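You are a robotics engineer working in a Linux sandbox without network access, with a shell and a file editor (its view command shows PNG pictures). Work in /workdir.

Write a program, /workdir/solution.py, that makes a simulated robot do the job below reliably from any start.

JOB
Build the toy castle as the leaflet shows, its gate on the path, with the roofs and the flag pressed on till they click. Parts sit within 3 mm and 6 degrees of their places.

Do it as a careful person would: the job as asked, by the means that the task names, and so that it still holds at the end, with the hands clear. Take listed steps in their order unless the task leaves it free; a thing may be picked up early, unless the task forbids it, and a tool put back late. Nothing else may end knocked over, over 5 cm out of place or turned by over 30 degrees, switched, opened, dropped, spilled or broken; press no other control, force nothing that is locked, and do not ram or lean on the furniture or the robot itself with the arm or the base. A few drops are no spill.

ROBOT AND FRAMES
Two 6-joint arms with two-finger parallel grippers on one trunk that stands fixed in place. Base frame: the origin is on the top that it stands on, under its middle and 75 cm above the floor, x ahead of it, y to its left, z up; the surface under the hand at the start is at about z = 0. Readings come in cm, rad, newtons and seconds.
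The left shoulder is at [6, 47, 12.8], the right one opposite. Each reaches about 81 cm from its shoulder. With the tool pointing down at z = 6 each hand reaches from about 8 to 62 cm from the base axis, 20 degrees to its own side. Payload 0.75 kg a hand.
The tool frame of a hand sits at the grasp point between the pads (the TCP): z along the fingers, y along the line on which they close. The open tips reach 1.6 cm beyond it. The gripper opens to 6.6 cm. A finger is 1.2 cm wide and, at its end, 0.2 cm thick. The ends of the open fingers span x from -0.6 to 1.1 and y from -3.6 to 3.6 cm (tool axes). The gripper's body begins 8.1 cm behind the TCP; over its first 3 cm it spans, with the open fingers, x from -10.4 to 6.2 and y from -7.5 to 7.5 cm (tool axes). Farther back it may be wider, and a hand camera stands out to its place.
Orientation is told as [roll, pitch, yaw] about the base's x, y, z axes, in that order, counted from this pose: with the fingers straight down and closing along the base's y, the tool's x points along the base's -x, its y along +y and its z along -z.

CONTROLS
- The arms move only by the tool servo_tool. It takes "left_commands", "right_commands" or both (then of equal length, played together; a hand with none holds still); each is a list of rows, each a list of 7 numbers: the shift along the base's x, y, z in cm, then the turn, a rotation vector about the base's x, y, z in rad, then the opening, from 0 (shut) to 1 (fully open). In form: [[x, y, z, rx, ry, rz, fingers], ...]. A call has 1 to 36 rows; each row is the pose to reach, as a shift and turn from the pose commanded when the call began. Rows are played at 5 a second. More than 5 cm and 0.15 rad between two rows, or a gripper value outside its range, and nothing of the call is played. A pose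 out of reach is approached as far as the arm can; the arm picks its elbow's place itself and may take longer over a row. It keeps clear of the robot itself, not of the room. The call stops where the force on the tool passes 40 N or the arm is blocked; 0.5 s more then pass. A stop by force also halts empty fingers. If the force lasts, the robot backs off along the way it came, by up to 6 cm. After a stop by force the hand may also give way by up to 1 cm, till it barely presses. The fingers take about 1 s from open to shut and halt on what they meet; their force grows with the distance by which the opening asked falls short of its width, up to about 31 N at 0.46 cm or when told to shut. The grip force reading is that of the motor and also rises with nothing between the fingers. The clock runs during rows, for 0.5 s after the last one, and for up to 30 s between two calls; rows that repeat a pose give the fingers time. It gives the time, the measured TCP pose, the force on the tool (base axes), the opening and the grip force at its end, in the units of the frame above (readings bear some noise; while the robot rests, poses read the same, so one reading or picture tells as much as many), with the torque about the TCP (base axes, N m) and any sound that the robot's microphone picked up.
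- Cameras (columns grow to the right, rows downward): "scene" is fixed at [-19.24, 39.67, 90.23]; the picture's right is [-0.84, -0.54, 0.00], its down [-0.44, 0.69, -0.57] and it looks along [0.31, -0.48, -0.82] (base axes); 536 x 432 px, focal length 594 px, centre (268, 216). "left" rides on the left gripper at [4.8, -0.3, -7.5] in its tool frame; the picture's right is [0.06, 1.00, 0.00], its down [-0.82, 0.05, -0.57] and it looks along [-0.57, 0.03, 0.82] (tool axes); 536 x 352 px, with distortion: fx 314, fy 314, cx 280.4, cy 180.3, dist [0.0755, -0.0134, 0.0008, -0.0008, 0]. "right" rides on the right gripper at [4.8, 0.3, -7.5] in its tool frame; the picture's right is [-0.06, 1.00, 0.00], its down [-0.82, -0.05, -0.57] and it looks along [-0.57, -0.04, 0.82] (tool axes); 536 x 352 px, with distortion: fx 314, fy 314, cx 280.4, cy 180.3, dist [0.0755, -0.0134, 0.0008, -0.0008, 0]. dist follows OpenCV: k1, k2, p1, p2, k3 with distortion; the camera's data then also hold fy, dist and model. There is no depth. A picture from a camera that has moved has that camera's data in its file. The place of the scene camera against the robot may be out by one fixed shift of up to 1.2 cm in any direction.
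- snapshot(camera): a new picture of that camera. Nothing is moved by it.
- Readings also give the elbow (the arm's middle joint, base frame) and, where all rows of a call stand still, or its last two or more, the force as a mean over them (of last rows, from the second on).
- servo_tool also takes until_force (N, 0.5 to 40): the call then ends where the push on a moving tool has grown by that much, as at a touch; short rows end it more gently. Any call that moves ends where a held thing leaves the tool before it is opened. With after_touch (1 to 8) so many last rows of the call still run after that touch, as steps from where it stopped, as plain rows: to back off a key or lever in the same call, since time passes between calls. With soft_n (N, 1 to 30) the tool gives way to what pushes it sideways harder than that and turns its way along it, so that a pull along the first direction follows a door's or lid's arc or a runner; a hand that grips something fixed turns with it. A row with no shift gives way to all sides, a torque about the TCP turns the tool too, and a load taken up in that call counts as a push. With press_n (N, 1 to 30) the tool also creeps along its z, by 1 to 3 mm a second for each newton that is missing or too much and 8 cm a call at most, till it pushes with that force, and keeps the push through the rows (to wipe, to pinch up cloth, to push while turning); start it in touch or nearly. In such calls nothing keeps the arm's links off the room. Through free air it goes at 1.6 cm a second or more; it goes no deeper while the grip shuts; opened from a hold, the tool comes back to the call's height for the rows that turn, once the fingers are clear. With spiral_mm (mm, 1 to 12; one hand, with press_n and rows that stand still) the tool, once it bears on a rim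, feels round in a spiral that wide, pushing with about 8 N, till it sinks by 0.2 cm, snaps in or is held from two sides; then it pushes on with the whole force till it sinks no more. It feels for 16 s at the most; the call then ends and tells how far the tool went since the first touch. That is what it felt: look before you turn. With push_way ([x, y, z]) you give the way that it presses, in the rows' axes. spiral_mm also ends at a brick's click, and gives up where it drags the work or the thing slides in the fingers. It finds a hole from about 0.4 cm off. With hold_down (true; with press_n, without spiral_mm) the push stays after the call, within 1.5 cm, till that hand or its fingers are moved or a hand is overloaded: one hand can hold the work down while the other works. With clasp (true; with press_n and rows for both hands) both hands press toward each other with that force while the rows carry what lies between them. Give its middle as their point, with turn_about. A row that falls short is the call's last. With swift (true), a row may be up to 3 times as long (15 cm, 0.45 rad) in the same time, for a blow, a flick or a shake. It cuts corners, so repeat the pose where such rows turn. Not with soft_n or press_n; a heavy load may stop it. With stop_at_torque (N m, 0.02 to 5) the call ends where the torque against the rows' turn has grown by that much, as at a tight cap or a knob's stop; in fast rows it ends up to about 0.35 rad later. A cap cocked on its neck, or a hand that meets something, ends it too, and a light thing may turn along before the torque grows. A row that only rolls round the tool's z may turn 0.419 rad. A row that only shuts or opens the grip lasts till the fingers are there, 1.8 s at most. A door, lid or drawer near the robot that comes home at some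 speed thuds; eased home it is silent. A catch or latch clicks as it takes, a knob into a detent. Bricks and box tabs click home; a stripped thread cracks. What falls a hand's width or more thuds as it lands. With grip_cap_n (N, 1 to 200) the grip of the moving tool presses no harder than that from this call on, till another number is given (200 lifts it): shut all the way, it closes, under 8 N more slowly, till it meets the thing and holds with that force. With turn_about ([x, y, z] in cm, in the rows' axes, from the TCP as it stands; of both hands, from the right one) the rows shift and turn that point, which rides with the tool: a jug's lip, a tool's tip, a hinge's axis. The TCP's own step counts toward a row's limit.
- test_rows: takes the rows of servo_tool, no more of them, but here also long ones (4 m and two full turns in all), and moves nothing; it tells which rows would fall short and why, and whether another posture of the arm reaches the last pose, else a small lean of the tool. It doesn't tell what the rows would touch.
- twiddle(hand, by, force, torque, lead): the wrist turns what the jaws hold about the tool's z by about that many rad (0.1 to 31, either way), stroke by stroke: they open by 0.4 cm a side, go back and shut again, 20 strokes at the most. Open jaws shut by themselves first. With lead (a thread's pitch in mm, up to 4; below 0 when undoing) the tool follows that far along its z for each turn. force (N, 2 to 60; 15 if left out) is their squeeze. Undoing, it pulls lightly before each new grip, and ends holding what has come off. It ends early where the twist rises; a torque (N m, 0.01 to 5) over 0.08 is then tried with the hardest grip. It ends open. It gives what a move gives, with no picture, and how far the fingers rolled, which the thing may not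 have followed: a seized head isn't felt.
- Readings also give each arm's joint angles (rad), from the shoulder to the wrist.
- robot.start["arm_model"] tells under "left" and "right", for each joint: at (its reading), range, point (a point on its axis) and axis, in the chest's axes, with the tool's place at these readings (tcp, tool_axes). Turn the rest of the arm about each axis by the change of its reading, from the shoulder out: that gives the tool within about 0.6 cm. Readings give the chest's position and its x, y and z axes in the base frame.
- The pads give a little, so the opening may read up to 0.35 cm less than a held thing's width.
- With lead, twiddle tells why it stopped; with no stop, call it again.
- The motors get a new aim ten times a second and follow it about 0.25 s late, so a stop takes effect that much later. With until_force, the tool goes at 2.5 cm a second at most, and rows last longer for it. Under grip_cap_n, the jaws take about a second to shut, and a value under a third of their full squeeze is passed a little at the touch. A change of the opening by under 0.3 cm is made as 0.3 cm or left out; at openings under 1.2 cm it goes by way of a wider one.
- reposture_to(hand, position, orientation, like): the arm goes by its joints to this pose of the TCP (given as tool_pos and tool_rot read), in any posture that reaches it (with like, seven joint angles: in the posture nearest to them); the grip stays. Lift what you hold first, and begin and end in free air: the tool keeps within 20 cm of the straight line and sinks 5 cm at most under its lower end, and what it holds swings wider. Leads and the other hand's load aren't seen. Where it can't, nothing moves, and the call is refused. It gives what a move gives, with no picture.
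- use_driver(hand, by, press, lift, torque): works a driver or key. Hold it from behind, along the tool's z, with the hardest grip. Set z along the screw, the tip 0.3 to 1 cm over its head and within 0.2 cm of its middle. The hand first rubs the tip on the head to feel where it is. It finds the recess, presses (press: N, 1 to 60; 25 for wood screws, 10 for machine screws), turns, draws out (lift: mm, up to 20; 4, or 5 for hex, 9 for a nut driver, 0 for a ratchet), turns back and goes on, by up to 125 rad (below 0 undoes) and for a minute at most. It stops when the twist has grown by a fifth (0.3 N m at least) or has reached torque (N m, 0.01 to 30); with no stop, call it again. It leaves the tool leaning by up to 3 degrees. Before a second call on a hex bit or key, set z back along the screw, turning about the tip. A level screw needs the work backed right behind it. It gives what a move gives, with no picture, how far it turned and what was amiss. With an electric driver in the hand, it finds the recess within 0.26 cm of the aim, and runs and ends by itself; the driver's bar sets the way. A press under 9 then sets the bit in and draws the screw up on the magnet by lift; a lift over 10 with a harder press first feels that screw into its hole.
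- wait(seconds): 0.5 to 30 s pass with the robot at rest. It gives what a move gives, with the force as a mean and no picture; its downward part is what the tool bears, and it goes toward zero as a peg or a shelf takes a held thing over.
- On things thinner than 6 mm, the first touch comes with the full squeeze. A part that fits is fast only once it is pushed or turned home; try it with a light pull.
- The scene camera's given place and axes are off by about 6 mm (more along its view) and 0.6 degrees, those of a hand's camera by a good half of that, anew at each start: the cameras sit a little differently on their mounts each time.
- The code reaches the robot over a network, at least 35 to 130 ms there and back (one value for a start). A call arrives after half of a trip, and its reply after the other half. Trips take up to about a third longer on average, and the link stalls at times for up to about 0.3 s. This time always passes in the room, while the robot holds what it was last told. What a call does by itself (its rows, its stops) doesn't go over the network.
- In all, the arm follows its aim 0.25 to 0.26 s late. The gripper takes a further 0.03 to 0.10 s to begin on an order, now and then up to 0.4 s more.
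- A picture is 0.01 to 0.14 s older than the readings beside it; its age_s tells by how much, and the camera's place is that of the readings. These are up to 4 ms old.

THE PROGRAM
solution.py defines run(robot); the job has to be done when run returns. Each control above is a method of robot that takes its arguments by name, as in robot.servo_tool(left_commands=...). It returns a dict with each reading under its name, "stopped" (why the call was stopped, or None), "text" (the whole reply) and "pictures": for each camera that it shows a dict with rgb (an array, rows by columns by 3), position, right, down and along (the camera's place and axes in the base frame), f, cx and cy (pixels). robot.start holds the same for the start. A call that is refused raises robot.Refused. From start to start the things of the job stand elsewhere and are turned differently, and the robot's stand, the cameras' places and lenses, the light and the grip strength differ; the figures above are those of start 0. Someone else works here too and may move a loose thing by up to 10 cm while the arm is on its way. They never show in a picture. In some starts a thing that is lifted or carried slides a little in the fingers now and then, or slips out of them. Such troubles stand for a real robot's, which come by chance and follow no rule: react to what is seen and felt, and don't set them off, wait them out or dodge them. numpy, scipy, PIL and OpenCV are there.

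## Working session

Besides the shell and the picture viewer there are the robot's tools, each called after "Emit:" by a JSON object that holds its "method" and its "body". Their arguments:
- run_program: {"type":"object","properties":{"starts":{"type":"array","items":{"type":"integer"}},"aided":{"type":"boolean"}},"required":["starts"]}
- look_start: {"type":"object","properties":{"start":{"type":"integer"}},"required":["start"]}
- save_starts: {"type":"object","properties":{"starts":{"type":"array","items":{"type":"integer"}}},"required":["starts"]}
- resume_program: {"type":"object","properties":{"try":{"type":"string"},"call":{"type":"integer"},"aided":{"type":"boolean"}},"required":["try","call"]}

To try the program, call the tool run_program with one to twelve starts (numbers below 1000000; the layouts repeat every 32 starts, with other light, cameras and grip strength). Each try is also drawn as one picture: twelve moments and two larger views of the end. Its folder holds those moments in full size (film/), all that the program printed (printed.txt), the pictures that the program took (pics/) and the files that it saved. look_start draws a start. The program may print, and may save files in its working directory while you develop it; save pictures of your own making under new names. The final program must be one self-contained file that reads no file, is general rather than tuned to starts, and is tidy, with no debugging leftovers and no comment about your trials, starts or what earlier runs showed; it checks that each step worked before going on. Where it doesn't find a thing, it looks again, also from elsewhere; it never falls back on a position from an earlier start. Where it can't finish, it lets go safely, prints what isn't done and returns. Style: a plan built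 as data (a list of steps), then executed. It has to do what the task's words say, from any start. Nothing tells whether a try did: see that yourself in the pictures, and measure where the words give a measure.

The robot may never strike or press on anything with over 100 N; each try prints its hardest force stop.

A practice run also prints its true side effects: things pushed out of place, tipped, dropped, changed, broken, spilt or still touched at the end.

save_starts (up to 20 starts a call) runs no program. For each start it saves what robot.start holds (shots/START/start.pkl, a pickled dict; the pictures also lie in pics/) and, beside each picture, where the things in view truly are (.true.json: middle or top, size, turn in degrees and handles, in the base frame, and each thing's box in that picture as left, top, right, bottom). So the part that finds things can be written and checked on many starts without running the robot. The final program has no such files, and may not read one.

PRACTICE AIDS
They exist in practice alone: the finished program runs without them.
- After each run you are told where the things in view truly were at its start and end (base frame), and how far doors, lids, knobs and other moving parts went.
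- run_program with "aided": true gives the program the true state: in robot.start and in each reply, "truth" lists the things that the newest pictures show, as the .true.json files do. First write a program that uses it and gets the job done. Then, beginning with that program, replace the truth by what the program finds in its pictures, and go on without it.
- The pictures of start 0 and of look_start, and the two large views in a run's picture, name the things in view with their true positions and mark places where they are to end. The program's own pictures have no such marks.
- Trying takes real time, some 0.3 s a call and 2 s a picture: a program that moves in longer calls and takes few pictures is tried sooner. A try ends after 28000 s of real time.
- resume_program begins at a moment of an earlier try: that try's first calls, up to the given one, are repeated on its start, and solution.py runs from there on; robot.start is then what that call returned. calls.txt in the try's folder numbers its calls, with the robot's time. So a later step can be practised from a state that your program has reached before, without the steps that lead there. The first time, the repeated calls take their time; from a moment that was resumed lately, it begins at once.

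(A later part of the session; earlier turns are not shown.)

```bash
cd /workdir && cat src/40_arm.py; cat src/60_room.py
```

```text
# ---------------------------------------------------------------- an arm

TOOL_DOWN = np.diag([-1.0, 1.0, -1.0])
WIDEST = 6.6


class Trouble(Exception):
    """A step did not go as planned."""


class Arm:
    """Moves one arm and knows where its hand truly is."""

    def __init__(self, robot, side):
        self.robot, self.side = robot, side
        self.chain = Chain(robot.start, side)
        self.offsets = np.zeros(6)
        self.opening, self.held, self.white = 1.0, None, None
        self.clicked, self.free_push, self.halt, self.held_width = False, None, None, 0.0
        self.note(robot.start)
        self.mount = inv(self.chain.tool(self.q)) @ camera_pose(robot.start["pictures"][side])
        self.eye, self.lens = self.mount, Lens(robot.start["pictures"][side])
        self.aim, self.doubt = self.idle_aim(), 0.01

    # -- where it is

    def note(self, reply):
        """Takes in the readings of a reply."""
        self.reply = reply
        self.width = reply[f"{self.side}_width"]
        self.clicked = self.clicked or any(sound in str(reply.get("heard")) for sound in ("snap", "click"))
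        if extra(reply): print("   reply", self.side, reply["time"], extra(reply))  #DEV
        turn = Rotation.from_euler("xyz", reply[f"{self.side}_tool_rot"]).as_matrix() @ TOOL_DOWN
        read = frame(reply[f"{self.side}_tool_pos"], *turn.T)
        q = np.delete(reply[f"{self.side}_joint angles"], 2) * self.chain.signs
        weights = np.array([0.1] * 3 + [1.0] * 3)
        rows = np.vstack([self.chain.jacobian(q) * weights[:, None], np.eye(6)])
        off = np.r_[twist(inv(self.chain.tool(q)) @ read) * weights, np.zeros(6)]
        self.stand(q + np.linalg.lstsq(rows, off, rcond=None)[0])

    def stand(self, q):
        self.q, self.hand = q, Node(self.tool(q))
        if self.held:
            self.held.parent = self.hand

    def tool(self, q):
        return self.chain.tool(q + self.offsets)

    def joints(self, T):
        return self.chain.joints(T) - self.offsets

    def solids(self, q=None):
        """The arm's solids with their poses, as it stands or at these joint angles."""
        shoulder, elbow, wrist, _, tool = self.chain.links((self.q if q is None else q) + self.offsets)
        return [(TURRET, shoulder), (UPPER_ARM, elbow), (FOREARM, wrist)] + [
            (solid, tool @ T) for solid, T in gripper(self.width)]

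    def softness(self):
        """How readily the tool yields to a push from below, against what it does at half reach."""
        lever = np.linalg.norm(self.hand.pose[:2, 3] - self.chain.root[:2, 3])
        return np.clip(lever / 45, 0.55, 1.1) ** 2

    def push(self):
        """The upward force on the tool that would explain the shoulder's torque, friction included."""
        shoulder = self.chain.links(self.q)[0]
        lever = self.chain.tool(self.q)[:3, 3] - shoulder[:3, 3]
        force, moment = (np.array(self.reply[f"{self.side}_{name}"]) for name in ("wrist_force", "moment"))
        torque = cross(lever, force) + 100 * moment
        return torque @ shoulder[:3, 1] / (cross(lever, Z) @ shoulder[:3, 1])

    # -- moving

    def lag(self, q, way):
        """How far the command has to lead each joint against weight and friction when it goes that way."""
        shoulder, elbow, wrist, _, tool = self.chain.links(q)
        weight = apply(tool, (-1, 0, -11))
        lever = [cross(weight - T[:3, 3], (0, 0, -1)) @ T[:3, axis] for T, axis in (
            (shoulder, 2), (shoulder, 1), (elbow, 1), (wrist, 2), (wrist, 1), (tool, 2))]
        friction = np.array([3.2, 8 + 0.2 * abs(lever[1]), 7.5, 2.0, 2.5, 3.3])
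        return (friction * way - np.array([0, 0.52, 0.12, 1.0, 0.4, 0]) * lever) / 1000

    def idle_aim(self):
        """The aim at which the arm stays where it is and presses on nothing."""
        return self.chain.tool(self.q + self.lag(self.q, 0))

    def send(self, aims):
        """Plays these commanded poses; tells whether all of them were played."""
        aims = [T for A, B in zip([self.aim, *aims], aims) for T in toward(A, B, 4.9, 0.148)]
        for first in range(0, len(aims), 36):
            part = aims[first:first + 36]
            rows = [[*(T[:3, 3] - self.aim[:3, 3]), *rotvec(T[:3, :3] @ self.aim[:3, :3].T), self.opening]
                    for T in part]
            self.note(self.robot.servo_tool(**{f"{self.side}_commands": np.round(rows, 5).tolist()}))
            self.aim = part[-1]
            self.halt = self.reply["stopped"] or next((key for key in self.reply if "out of reach" in key), None)
            if self.halt:
                self.aim, self.doubt = self.idle_aim(), 1.0
                return False
        return True

    def learn_aim(self, goal):
        """Corrects what is believed about the robot's aim by where a move through free air has ended."""
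        gain = self.doubt / (self.doubt + 0.1)
        self.aim = shifted(self.aim, gain * (self.chain.tool(self.q) - self.chain.tool(goal))[:3, 3])
        self.doubt = (1 - gain) * self.doubt + 0.001

    def expect(self, done):
        if not done:
            raise Trouble(f"the {self.side} arm was stopped: {self.halt}")

    def follow(self, path, stride=4.0):
        """Goes through these joint angles, by at most so many cm a row."""
        aims, at, last, self.free_push = [], self.q, self.chain.joints(self.aim), None
        if not np.abs(last - at).max() < 0.3:
            last = at
        for q in path:
            ahead = q + self.lag(q, np.clip((q - at) / 0.0015, -1, 1))
            for count in itertools.count(1):
                poses = self.chain.tool(np.linspace(last, ahead, count + 1))
                if (np.max([gap(A, B) for A, B in zip(poses, poses[1:])], axis=0) < (stride, 0.14)).all():
                    break
            aims, at, last = aims + list(poses[1:]), q, ahead
        return self.send(aims + aims[-1:])

    def slide(self, T, stride=1.5):
        """Goes straight to a pose."""
        path = self.joints(np.array(toward(self.hand.pose, T, 2.0, 0.1)))
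        if self.chain.room(path).min() < -0.04:
            raise Trouble("the way is out of reach")
        self.expect(self.follow(path, stride))

    def steer(self, T, point, step, way=-Z, askew=0.011):
        """Moves the aim a step that way, and sideways by as much as this point of the tool is beside its path.

        The path leads to its place at the pose T. The tool is turned only if it stands more askew than told.
        """
        here = self.hand.pose
        turn = rotvec(T[:3, :3] @ here[:3, :3].T)
        aim = pose(turn=0.7 * np.clip(turn, -0.05, 0.05) * (np.linalg.norm(turn) > askew)) @ self.aim
        off = apply(T, point) - apply(here, point)
        off = np.clip(off - (off @ way) * way, -0.5, 0.5) + step * way
        self.expect(self.send([shifted(aim, apply(self.aim, point) + off - apply(aim, point))]))

    def short_of(self, T, point, way=-Z):
        """How far this point of the tool still has to go that way to its place at the pose, and how far aside it is."""
        off = apply(T, point) - apply(self.hand.pose, point)
        return off @ way, np.linalg.norm(off - (off @ way) * way)

    def advance(self, T, point, stride, way=-Z, within=np.inf, firm=8.0):
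        """Goes step by step that way to a pose while this point of the tool is kept on its path.

        It lingers while the point is farther aside than within. It tells whether it got there;
        it ends early where the hand has stopped and pushes so firmly.
        """
        behind, lingered, soft = 0.0, 0, self.softness() if way[2] < -0.7 else 1.0
        for _ in range(150):
            left, aside = self.short_of(T, point, way)
            pressing = behind > soft * (1.3 + firm / 15) or (
                behind > 0.35 * soft and self.push() > max(self.free_push or 0, 3) + firm)
            lingers = aside > within and lingered < 3 and (behind < 0.3 or pressing or left < 0.06)
            lingered = lingered + 1 if lingers else 0
            if (left < 0.06 or pressing) and not lingered or self.clicked:
                break
            step = min(stride * min(0.3 + soft, 1), max(0.6 * left, 0.1 * soft + behind / 3))
            step += min(behind / 4, 0.1 * soft)
            step = 0.02 * soft if lingered else min(step, 0.3 * soft) if behind > 0.6 * soft else step
            self.steer(T, point, step, way, 0.025 if within < 0.15 else 0.011)
            gone = left - self.short_of(T, point, way)[0]
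            behind = max(0.0, behind + step - gone)
            if gone > 0.06 and self.push() < (np.inf if self.free_push is None else self.free_push + 3):
                self.free_push = max(self.push(), self.free_push or 0)
            TRACE(self, T, point, behind)  #DEV
        return left < 0.06

    def press(self, point, most=30.0):
        """Presses straight down, step by step harder, until there is a click or the hand gives way."""
        start = self.hand.pose
        for _ in range(25):
            lifted, aside = self.short_of(start, point)
            if self.clicked or self.push() > most or -lifted > 0.5 or aside > 0.45:
                break
            self.steer(start, point, 0.19 * self.softness(), askew=0.06)
            PRESS(self, start, point)  #DEV
        return self.clicked

    def lost_hold(self):
        return self.held is not None and self.width < max(0.5 * self.held_width, self.held_width - 1.0)

    def jaws(self, width):
        self.opening = float(np.clip(width / WIDEST, 0, 1))
        self.send([self.aim] * 3)

    def look(self, screens):
        """A new picture of the hand's camera."""
        picture = self.robot.snapshot(camera=self.side)["pictures"][self.side]
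        q = self.chain.joints(camera_pose(picture) @ inv(self.mount))
        if np.abs(q - self.q).max() < 0.05:
            self.stand(q)
        return View(picture, self, screens + self.solids()[:2])


# ---------------------------------------------------------------- moving about the room

TABLE = Solid([box(-80, 120, -120, 120, -50, 0)])
POLE = Solid([np.vstack([ring(5.5, 0, 12), ring(5.5, 100, 12) - (15, 0, 0)])])
MARGIN = 2.0
LEVERS = np.array([45.0, 45.0, 35.0, 20.0, 22.0, 9.0])
GAZE = np.array([-0.42, 0.0, 0.907])


def backed(tools, by):
    return tools @ pose((0, 0, -by))


def tilted(yaw, lean=0.0, toward=0.0):
    """The tool pointing down, turned by yaw, its wrist then leant toward that bearing."""
    return pose(turn=lean * np.array([-np.sin(toward), np.cos(toward), 0])) @ placed(yaw=yaw) @ spin("y", PI)


class Room:
    """The arms and the things, and ways between them."""

    def __init__(self, robot):
        self.robot = robot
        self.arms = [Arm(robot, side) for side in ("left", "right")]
        self.things, self.unseen = [], []
        self.random = np.random.default_rng(0)
        self.bound(59.0, -57.0, 54.0)

    def bound(self, far, right, left):
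        """Sets the table's edges. Walls stand at the far and the right one, and another table at the left."""
        self.edges = (far, right, left)
        self.walls = [(Solid([corners]), np.eye(4)) for corners in (
            box(far, 200, -200, 200, -50, 200), box(-200, 200, -200, right, -50, 200),
            box(-200, 200, left + 16, 200, -50, 200))]

    def floor(self, step):
        """A grid of points over the table."""
        far, right, left = self.edges
        xs, ys = np.arange(far - 80, far, step), np.arange(right, left, step)
        return np.stack(np.broadcast_arrays(xs[:, None], ys, 0.0), axis=-1)

    def usable_floor(self, points):
        """Tells for points of the table whether a part may lie there and be reached."""
        far, right, left = self.edges
        x, y = points[..., 0], points[..., 1]
        shoulder = np.min([np.hypot(x - arm.chain.root[0, 3], y - arm.chain.root[1, 3]) for arm in self.arms], axis=0)
        return ((11.5 < shoulder) & (shoulder < 66) & (np.hypot(x, y) > 6) & (max(far - 78, -8) < x) & (x < far - 2)
                & (right + 2 < y) & (y < left - 1.5))

    def all_of(self, kind):
        return [thing for thing in self.things if thing.kind is kind]

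    def but(self, thing):
        return [other for other in self.things if other is not thing]

    def forget(self, thing):
        """Strikes a thing, and what rides on it, off the list of those whose places are known."""
        self.things = [other for other in self.things if thing not in other.lineage()]

    @contextmanager
    def supposing(self, things):
        """Lets the room hold these things for a while."""
        things, self.things = self.things, things
        try:
            yield
        finally:
            self.things = things

    def other(self, arm):
        return self.arms[arm is self.arms[0]]

    def obstacles(self, arm, but=(), alone=False):
        """What this arm must not touch; alone, the other arm is taken to have made way."""
        things = [t for t in self.things if t is not arm.held and t not in but]
        others = self.other(arm).solids()
        return ([(TABLE, np.eye(4)), (POLE, np.eye(4))] + arm.solids()[:1] + others[:1 if alone else None]
                + [(t.shape.bulk, t.pose) for t in things] + self.walls + self.unseen)

    def clear(self, arm, q, obstacles, enough=MARGIN, widths=None):
        """How far the arm is from the obstacles at each of these joint angles.

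        It is taken as it is now, with what it holds, or else bare with its fingers at these widths.
        Going by its own readings, the robot also keeps the hand out of a zone round the arm's foot.
        """
        _, _, wrists, _, tools = arm.chain.links(q + arm.offsets)
        held = [(arm.held.shape.cloud, tools @ arm.held.local)] if arm.held and widths is None else []
        widths = arm.width if widths is None else widths
        allowed = clearance(hand_clouds(arm.chain.tool(q), widths), [(FORBIDDEN, arm.chain.root)], enough)
        movers = hand_clouds(tools, widths) + held + [(FOREARM_CLOUD, wrists)]
        return np.minimum(allowed, clearance(movers, obstacles, enough))

    def usable(self, arm, poses, obstacles, margin=MARGIN):
        """The joint angles for these poses of the tool, and which of them are in reach and free."""
        q = arm.joints(poses)
        good = arm.chain.room(q) > 0.03
        if good.any():
            good[good] = self.clear(arm, q[good], obstacles, margin) >= margin
        return q, good

    def route(self, arm, goal):
        """Joint angles that lead freely to the goal, or None."""
        obstacles = self.obstacles(arm)
        ends = np.array([arm.q, goal])
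        tips = arm.tool(ends)[:, :3, 3]
        at_ends = self.clear(arm, ends, obstacles) - 0.15
        least_room = min(0.0, arm.chain.room(ends).min() - 0.01)

        def free(a, b):
            q = np.linspace(a, b, 2 + int(np.abs(a - b) @ LEVERS / 2.5))
            if arm.chain.room(q).min() < least_room:
                return False
            away = np.linalg.norm(arm.tool(q)[:, None, :3, 3] - tips, axis=2)
            need = np.minimum(MARGIN, (at_ends + 0.2 * away).min(axis=1))
            return (self.clear(arm, q, obstacles) >= need).all()

        if free(*ends):
            return [goal]
        raised = [end + up * np.array([0, -1, fold, 0, 0.5, 0]) for end in ends
                  for up, fold in ((0.12, 0), (0.3, 0.3), (0.55, 0.5), (0.8, 0.9))]
        mixed = ends[0] + self.random.uniform(-0.1, 1.1, (60, 6)) * (ends[1] - ends[0])
        mixed += self.random.normal((0, -0.4, 0.15, 0, 0, 0), (0.15, 0.3, 0.3, 0.2, 0.3, 0.3), (60, 6))
        drawn = arm.joints(np.array([shifted(backed(T, back), up * Z) for T in arm.tool(ends)
                                     for back, up in ((0, 4), (0, 9), (4, 0), (9, 0))]))
        stops = np.vstack([raised, drawn, mixed])
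        stops[:, 4] = np.clip(stops[:, 4], 0.3, 2.0)
        stops = stops[arm.chain.room(stops) > 0]
        stops = np.vstack([ends, stops[self.clear(arm, stops, obstacles) >= MARGIN]])
        lengths = np.linalg.norm((stops[:, None] - stops) * LEVERS, axis=2) + 3
        lengths[0, 1] = lengths[1, 0] = np.inf
        checked = set()
        for _ in range(300):
            distance, before = dijkstra(lengths, indices=0, return_predecessors=True)
            if not np.isfinite(distance[1]):
                break
            way = [1]
            while way[0] != 0:
                way.insert(0, before[way[0]])
            for i, j in zip(way, way[1:]):
                if (i, j) not in checked and not free(stops[i], stops[j]):
                    lengths[i, j] = lengths[j, i] = np.inf
                    break
                checked.add((i, j))
            else:
                return list(stops[way[1:]])
        return None

    def travel(self, arm, goal):
        """Takes the arm to these joint angles; the other arm makes way if it has to."""
        other = self.other(arm)
        if arm.chain.room(goal) < -0.04:
            raise Trouble(f"a pose is out of the {arm.side} arm's reach")
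        path = self.route(arm, goal) if self.clear(arm, goal[None], other.solids())[0] >= MARGIN else None
        if path is None:
            if not other.held:
                self.park(other)
            path = self.route(arm, goal)
        if path is None:
            raise Trouble(f"no free way for the {arm.side} arm")
        arm.expect(arm.follow(path))
        arm.learn_aim(goal)

    def park(self, arm):
        """Folds the arm up at its own side."""
        goal = np.array([0.15 * arm.chain.inward, -0.55, 1.75, 0, 1.6, 0])
        if np.abs(arm.q - goal).max() > 0.1:
            path = self.route(arm, goal)
            if path is None or not arm.follow(path):
                raise Trouble(f"the {arm.side} arm cannot make way")

    def rise(self, arm, low):
        """Takes the hand up till it is clear of these low obstacles."""
        if self.clear(arm, arm.q[None], low)[0] < MARGIN:
            poses = [shifted(backed(arm.hand.pose, back), up * Z) for up in range(3, 19, 3) for back in (0, 4)]
            q, good = self.usable(arm, np.array(poses), self.obstacles(arm) + low)
            self.travel(arm, q[good][0]) if good.any() else self.park(arm)

    def look(self, arm):
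        return arm.look(self.other(arm).solids() + [(POLE, np.eye(4))])

    def gazes(self, arm, points, near, far, most_lean, count):
        """Poses of the tool, drawn by lot, from which the camera has one of these points in plain view."""
        poses = []
        for point in self.random.choice(np.reshape(points, (-1, 3)), count):
            yaw, lean, toward, distance = self.random.uniform((-PI, 0, -PI, near), (PI, most_lean, PI, far))
            T = tilted(yaw, lean, toward)
            poses.append(shifted(T, point - apply(T, arm.eye[:3, 3] + distance * GAZE)))
        return np.array(poses)

    def best_gazes(self, arm, poses, loose, wanted, earlier, count=40):
        """Joint angles for some of these poses; first those from which one more look leaves the least doubt.

        loose holds the weights with which things were known before the earlier looks; the rows of wanted
        tell how what is to be measured changes when they move.
        """
        def gain(sight):
            weight = block_diag(np.zeros((6 * len(loose),) * 2), trust(0.15, 0.006))
            for thing in loose:
                which = sight.visible(thing.shape, thing.pose, solids_of(self.things, thing))
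                points, _, normals, _ = sight.edges(thing.shape, thing.pose, which)
                rows = sight.slopes(thing, points, normals, [*loose, sight.hand]) if len(which) else weight[:0]
                weight += rows.T @ rows / 2
            return weight[:-6, :-6] - weight[:-6, -6:] @ np.linalg.solve(weight[-6:, -6:], weight[-6:, :-6])

        def doubt(k):
            spread = np.linalg.inv(known + gain(Sight(arm, Node(poses[k]), valid, screens)))
            return np.sqrt(np.trace(wanted @ spread @ wanted.T)) * (1 + np.abs(q[k] - arm.q).max() / 12)

        q, good = self.usable(arm, poses, self.obstacles(arm), MARGIN + 0.7)
        valid, screens = arm.lens.past_fingers(arm.eye, arm.width), self.other(arm).solids()
        known = block_diag(*loose.values()) + sum(gain(view) for view in earlier)
        return q[sorted(np.flatnonzero(good)[:count], key=doubt)]

    def widest_gaze(self, points, wishes, near, far, arms=None):
        """The arm and the joint angles from which the most is seen of these points, or None."""
        best = (0.0, None)
        for arm in (arm for arm in arms or self.arms if not arm.held):
            other = self.other(arm)
            poses = self.gazes(arm, self.random.choice(points, 100, p=wishes / wishes.sum()), near, far, 0.7, 500)
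            q, good = self.usable(arm, poses, self.obstacles(arm, alone=not other.held), MARGIN + 0.5)
            valid = arm.lens.past_fingers(arm.eye, arm.width)
            screens = [(t.shape.bulk, t.pose) for t in self.things] + [(POLE, np.eye(4))]
            screens += other.solids()[:None if other.held else 1]
            for k in np.flatnonzero(good & (np.abs(q[:, 3]) < 1.3))[:40]:
                sight = Sight(arm, Node(poses[k]), valid, arm.solids(q[k])[:2])
                gain = wishes @ sight.coverage(points, screens, 1.2 * far) / (1 + np.abs(q[k] - arm.q).max() / 15)
                best = max(best, (gain, (arm, q[k])), key=lambda entry: entry[0])
        return best[1]

    def telling_postures(self, arm, point, near, far, count):
        """Postures that look at a point in ways that tell the most about the arm's errors, in a short order."""
        poses = self.gazes(arm, point, near, far, 0.75, 500)
        q, good = self.usable(arm, poses, self.obstacles(arm, alone=True), 3.5)
        q = q[good & (poses[:, 2, :3] @ GAZE < -0.7) & (np.abs(q[:, 3]) < 1.2)]
        effects = [np.hstack([arm.chain.jacobian(one), adjoint(arm.eye)]) for one in q]
        gains = np.array([effect.T @ STANCE @ effect for effect in effects])
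        known, chosen = np.diag(1 / np.square(JOINT_SPREAD + EYE_SPREAD)), []
        for _ in range(min(count, len(q))):
            best = int(np.argmax(np.linalg.slogdet(known + gains)[1]))
            known, gains[best] = known + gains[best], 0
            chosen.append(q[best])
        order = [arm.q]
        while chosen:
            order.append(chosen.pop(int(np.argmin([np.abs(one - order[-1]).max() for one in chosen]))))
        return order[1:]
```

```bash
cd /workdir && cat dev/grid.py; awk '$2>1280 && $2<1560' runs/049_start7027/calls.txt | awk '{printf "%s:%s:%s ", $1,$2,substr($4,1,2)}'; echo; ls runs/049_start7027/pics | grep png | sed -n '200,260p' | tr '\n' ' '
```

```text
import sys,cv2,numpy as np
out=sys.argv[1]; nc=int(sys.argv[2]); sc=float(sys.argv[3]); fs=sys.argv[4:]
ims=[]
for f in fs:
    im=cv2.imread(f)
    if im.shape[0]==352: im=im[::-1,::-1].copy()
    im=cv2.resize(im,None,fx=sc,fy=sc,interpolation=cv2.INTER_CUBIC if sc>1 else cv2.INTER_AREA)
    if not f.endswith('jpg'): cv2.putText(im,f.split('/')[-1][:-4],(3,14),0,0.5,(0,255,255),1)
    ims.append(im)
h=max(i.shape[0] for i in ims); w=max(i.shape[1] for i in ims)
ims=[cv2.copyMakeBorder(i,0,h-i.shape[0],0,w-i.shape[1],0) for i in ims]
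while len(ims)%nc: ims.append(ims[0]*0)
cv2.imwrite(out,np.vstack([np.hstack(ims[i:i+nc]) for i in range(0,len(ims),nc)]))
970:1283.0:se 971:1283.1:sn 972:1285.7:se 973:1285.8:sn 974:1285.8:sn 975:1289.7:se 976:1292.1:se 977:1292.1:sn 978:1294.3:se 979:1294.3:sn 980:1294.4:sn 981:1299.4:se 982:1300.1:se 983:1300.9:se 984:1301.6:se 985:1302.4:se 986:1303.3:se 987:1304.1:se 988:1304.8:se 989:1305.6:se 990:1306.3:se 991:1307.1:se 992:1307.8:se 993:1308.6:se 994:1309.3:se 995:1309.4:sn 996:1315.1:se 997:1315.2:sn 998:1315.2:sn 999:1319.2:se 1000:1319.9:se 1001:1320.7:se 1002:1321.4:se 1003:1322.2:se 1004:1323.0:se 1005:1323.7:se 1006:1324.5:se 1007:1325.2:se 1008:1326.0:se 1009:1326.7:se 1010:1327.5:se 1011:1328.2:se 1012:1329.0:se 1013:1329.7:se 1014:1330.5:se 1015:1331.2:se 1016:1332.0:se 1017:1332.7:se 1018:1333.5:se 1019:1334.2:se 1020:1335.0:se 1021:1335.9:se 1022:1337.3:se 1023:1338.8:se 1024:1338.9:sn 1025:1338.9:sn 1026:1343.4:se 1027:1348.2:se 1028:1348.2:sn 1029:1352.8:se 1030:1352.9:sn 1031:1357.5:se 1032:1360.2:se 1033:1360.3:sn 1034:1362.2:se 1035:1363.7:se 1036:1365.5:se 1037:1365.5:sn 1038:1368.5:se 1039:1372.1:se 1040:1372.1:sn 1041:1380.5:se 1042:1381.5:se 1043:1381.5:sn 1044:1382.8:se 1045:1384.1:se 1046:1384.2:sn 1047:1386.1:se 1048:1386.8:se 1049:1387.6:se 1050:1388.3:se 1051:1389.1:se 1052:1389.8:se 1053:1390.6:se 1054:1391.3:se 1055:1392.1:se 1056:1392.8:se 1057:1394.4:se 1058:1395.7:se 1059:1396.7:se 1060:1401.2:se 1061:1401.3:sn 1062:1405.8:se 1063:1405.9:sn 1064:1405.9:sn 1065:1410.1:se 1066:1411.2:se 1067:1412.4:se 1068:1417.2:se 1069:1417.2:sn 1070:1419.3:se 1071:1419.4:sn 1072:1421.3:se 1073:1423.0:se 1074:1423.1:sn 1075:1431.1:se 1076:1431.1:sn 1077:1431.2:sn 1078:1435.2:se 1079:1436.4:se 1080:1446.5:se 1081:1447.5:se 1082:1453.5:se 1083:1453.6:sn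 1084:1455.7:se 1085:1455.7:sn 1086:1463.3:se 1087:1466.9:se 1088:1467.0:sn 1089:1467.0:sn 1090:1469.5:se 1091:1470.6:se 1092:1472.4:se 1093:1473.5:se 1094:1476.3:se 1095:1476.4:sn 1096:1480.4:se 1097:1482.5:se 1098:1482.5:sn 1099:1482.6:sn 1100:1484.8:se 1101:1485.9:se 1102:1487.8:se 1103:1490.5:se 1104:1490.5:sn 1105:1494.3:se 1106:1497.9:se 1107:1497.9:sn 1108:1498.0:sn 1109:1500.2:se 1110:1501.4:se 1111:1509.0:se 1112:1509.7:se 1113:1510.6:se 1114:1511.3:se 1115:1512.1:se 1116:1512.8:se 1117:1513.6:se 1118:1514.3:se 1119:1515.7:se 1120:1517.6:se 1121:1518.8:se 1122:1523.2:se 1123:1526.8:se 1124:1526.8:sn 1125:1528.8:se 1126:1528.8:sn 1127:1533.5:se 1128:1535.3:se 1129:1538.4:se 1130:1538.5:sn 1131:1539.7:se 1132:1540.9:se 1133:1542.0:se 1134:1544.2:se 1135:1544.2:sn 1136:1546.2:se 1137:1546.2:sn 1138:1548.4:se 1139:1548.4:sn 1140:1551.0:se 1141:1551.0:sn 1142:1554.4:se 1143:1554.5:sn 1144:1559.0:se 1145:1559.1:sn 
280_right.png 298_left.png 300_left.png 301_right.png 333_left.png 334_right.png 339_right.png 342_right.png 362_left.png 364_left.png 365_right.png 391_left.png 393_left.png 394_right.png 397_left.png 399_left.png 400_right.png 404_left.png 406_left.png 407_right.png 423_left.png 426_left.png 427_right.png 441_left.png 444_left.png 445_right.png 463_left.png 464_right.png 468_right.png 471_right.png 490_left.png 492_left.png 493_right.png 514_left.png 517_left.png 518_right.png 521_left.png 523_left.png 524_right.png 541_left.png 543_left.png 544_right.png 548_left.png 550_left.png 551_right.png 554_left.png 556_left.png 557_right.png 572_left.png 574_left.png 575_right.png 590_left.png 592_left.png 593_right.png 606_left.png 607_right.png 611_right.png 615_right.png 631_right.png 632_left.png 635_left.png 
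```

```bash
cd /workdir/runs/049_start7027/pics && ls | grep png | sort -n | awk -F_ '$1>=940 && $1<=1110' | tr '\n' ' '; python3 /workdir/dev/grid.py /workdir/view/a.png 4 0.62 $(ls | grep png | sort -n | awk -F_ '$1>=971 && $1<=1100' | head -28)
```

```text
942_left.png 945_left.png 964_right.png 966_right.png 967_left.png 1000_right.png 1001_left.png 1004_right.png 1007_right.png 1028_left.png 1030_left.png 1031_right.png 1034_left.png 1036_left.png 1037_right.png 1052_left.png 1054_left.png 1055_right.png 1082_left.png 1083_right.png 1086_right.png 1088_right.png 1091_left.png 1095_left.png 1098_right.png 1101_right.png 1104_right.png 
```

View /workdir/view/a.png

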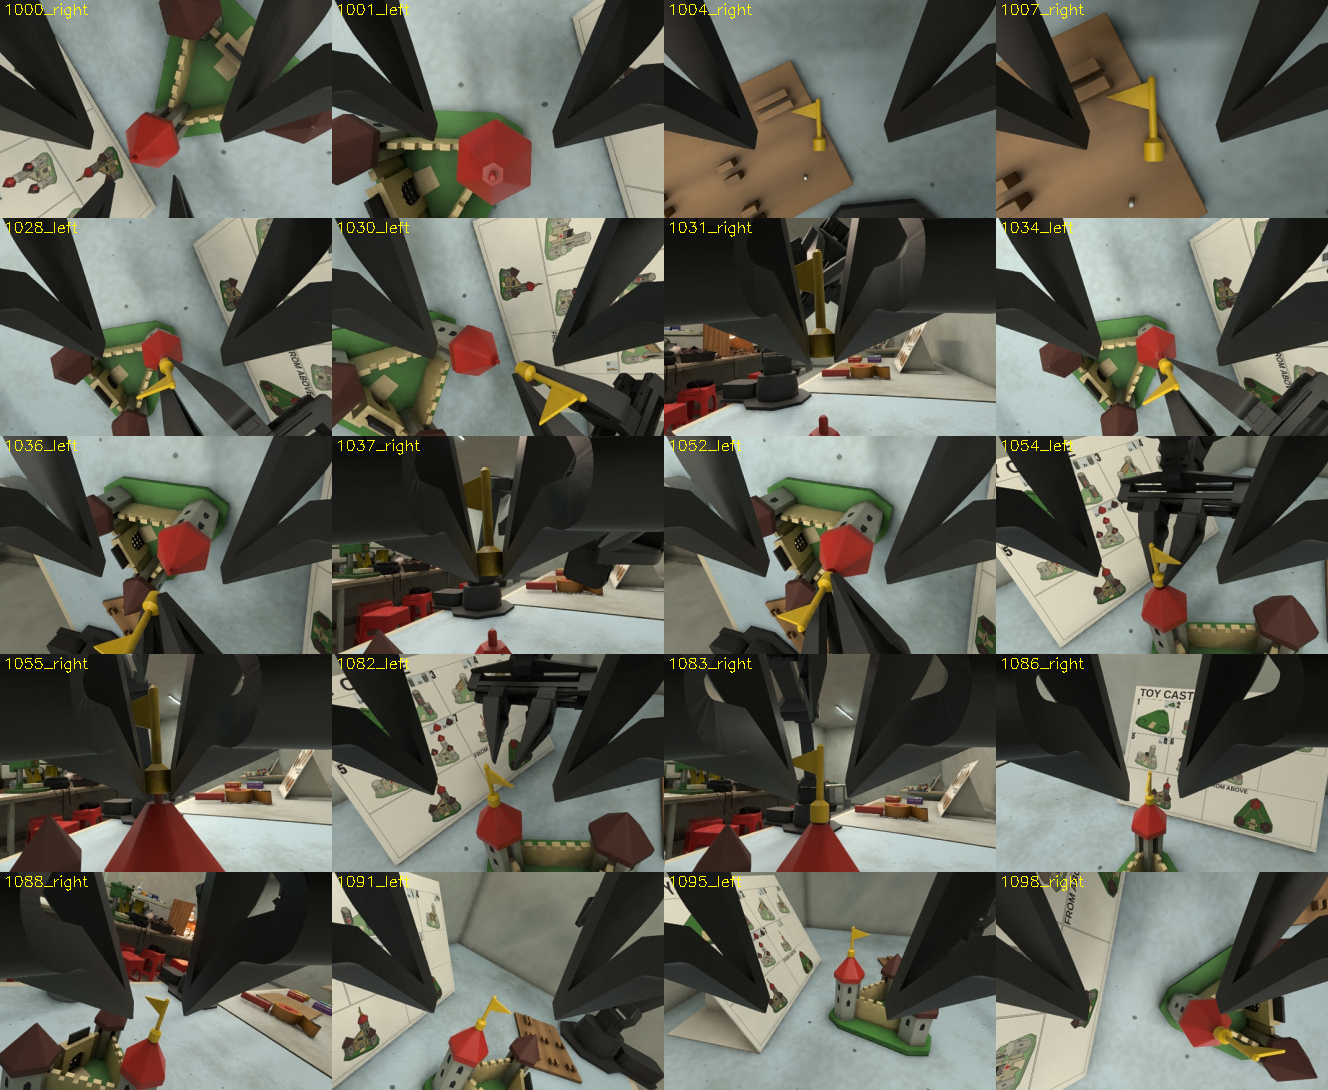

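```bash
cd /workdir/runs/049_start7027/pics && ls | grep png | sort -n | awk -F_ '$1>=1098' | head -50 | tr '\n' ' '; python3 /workdir/dev/grid.py /workdir/view/a.png 5 0.5 $(ls | grep png | sort -n | awk -F_ '$1>=1101' | head -30); grep -n "" ../printed.txt | head -30
```

```text
1098_right.png 1101_right.png 1104_right.png 1120_left.png 1122_left.png 1123_right.png 1128_left.png 1130_left.png 1133_left.png 1135_left.png 1136_right.png 1142_left.png 1144_left.png 1147_right.png 1148_left.png 1155_left.png 1158_right.png 1159_left.png 1164_left.png 1167_right.png 1168_left.png 1184_left.png 1186_left.png 1190_right.png 1195_right.png 1197_right.png 1200_right.png 1202_right.png 1204_right.png 1206_right.png 1208_right.png 1210_right.png 1212_right.png 1214_right.png 1216_right.png 1218_right.png 1220_right.png 1222_right.png 1225_left.png 1228_right.png 1231_left.png 1234_right.png 1236_right.png 1238_right.png 1242_left.png 1245_right.png 1248_right.png 1250_right.png 1252_right.png 1255_left.png 1:Setback: the short tower has to be gripped anew, squarely
2:Setback: the flag does not sit right
3:Setback: the flag and its place are not seen as expected
4:Setback: the flag and its place are not seen as expected
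5:Setback: the flag is not where it was
6:Setback: the flag is not where it was
7:Setback: the flag is not where it was
8:Setback: the flag is not where it was
9:Setback: there is no part for the flag
10:Setback: there is no part for the flag
11:Setback: the flag is not where it was
12:Setback: there is no part for the flag
13:Not done: flag
```

View /workdir/view/a.png

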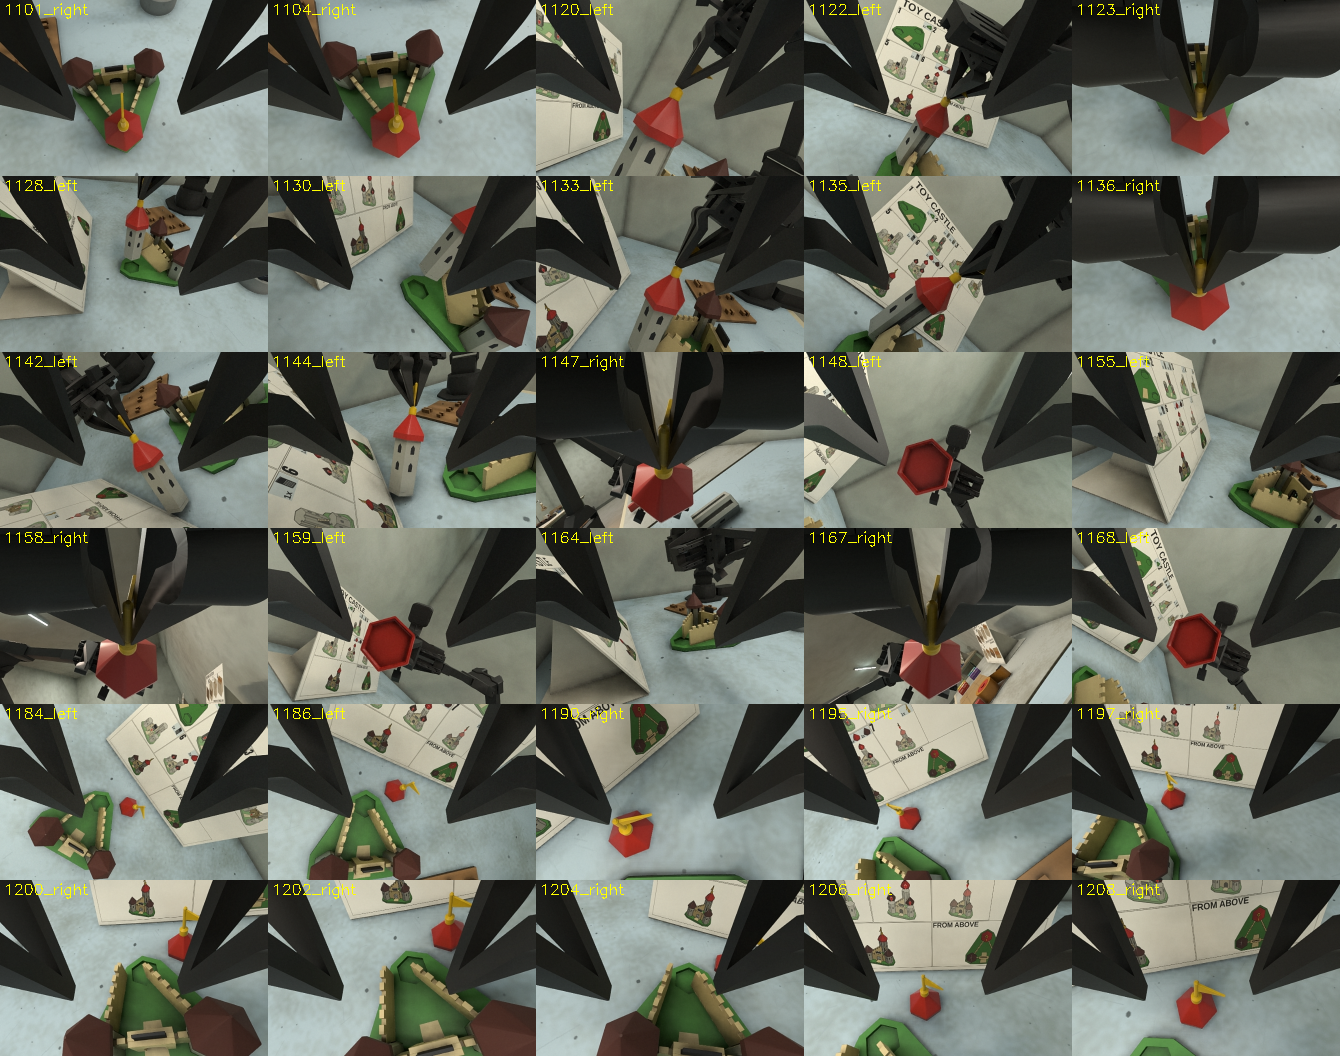

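```bash
cd /workdir/runs/049_start7024/ && grep -c snapshot calls.txt; ls pics | grep png | sort -n | tail -175 | head -75 | tr '\n' ' '; cd pics;  python3 /workdir/dev/grid.py /workdir/view/a.png 6 0.42 $(ls | grep png | sort -n | awk -F_ '$1>=720' | head -42)
```

```text
302
742_left.png 744_left.png 746_left.png 750_left.png 752_left.png 755_right.png 758_left.png 761_right.png 764_right.png 767_left.png 770_right.png 773_left.png 776_right.png 779_left.png 781_left.png 783_left.png 786_right.png 790_left.png 793_right.png 796_left.png 800_left.png 802_left.png 805_right.png 807_right.png 809_right.png 812_left.png 814_left.png 817_right.png 820_left.png 823_left.png 826_right.png 828_right.png 831_left.png 833_left.png 836_right.png 839_left.png 843_left.png 846_left.png 849_right.png 852_left.png 855_right.png 858_left.png 861_right.png 863_right.png 865_right.png 868_left.png 870_left.png 872_left.png 875_right.png 877_right.png 881_left.png 884_right.png 887_left.png 890_right.png 895_left.png 897_left.png 900_right.png 902_right.png 904_right.png 906_right.png 909_left.png 912_right.png 915_left.png 919_right.png 921_right.png 924_left.png 926_left.png 929_right.png 931_right.png 933_right.png 938_left.png 940_left.png 943_right.png 945_right.png 948_left.png 
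```

View /workdir/view/a.png

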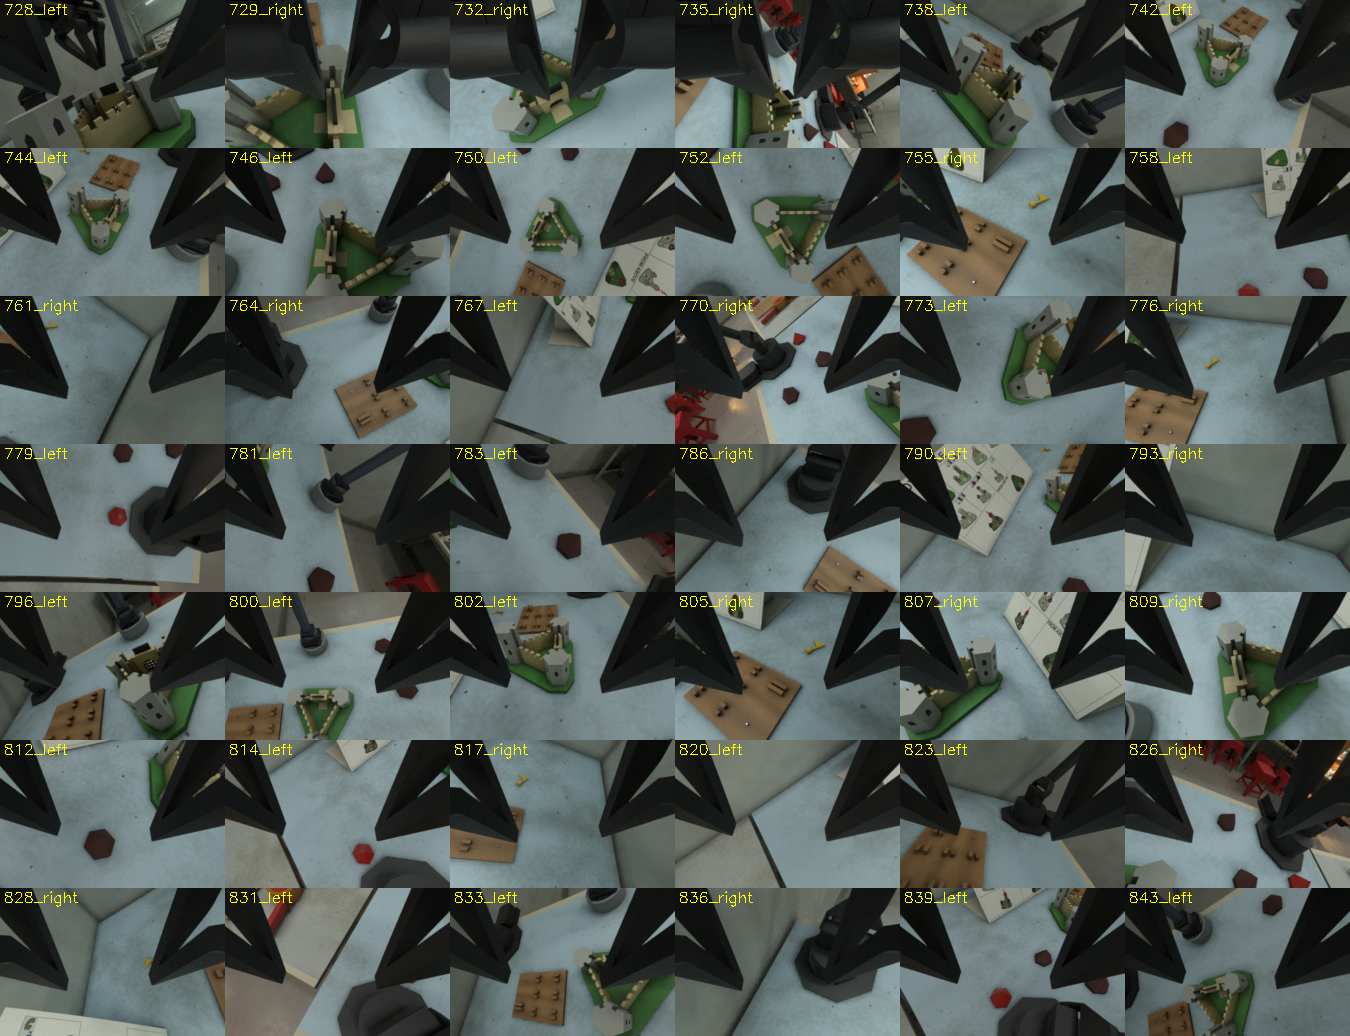

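```bash
cd /workdir/runs/049_start7024/pics; ls | grep png | sort -n | awk -F_ '$1>=640 && $1<=752' | tr '\n' ' '; python3 /workdir/dev/grid.py /workdir/view/a.png 3 0.85 728_left.png 729_right.png 732_right.png 735_right.png 738_left.png 746_left.png 752_left.png 796_left.png 809_right.png
```

```text
641_left.png 643_left.png 644_right.png 662_left.png 663_right.png 668_right.png 671_right.png 686_left.png 688_left.png 689_right.png 710_left.png 712_left.png 713_right.png 728_left.png 729_right.png 732_right.png 735_right.png 738_left.png 742_left.png 744_left.png 746_left.png 750_left.png 752_left.png 
```

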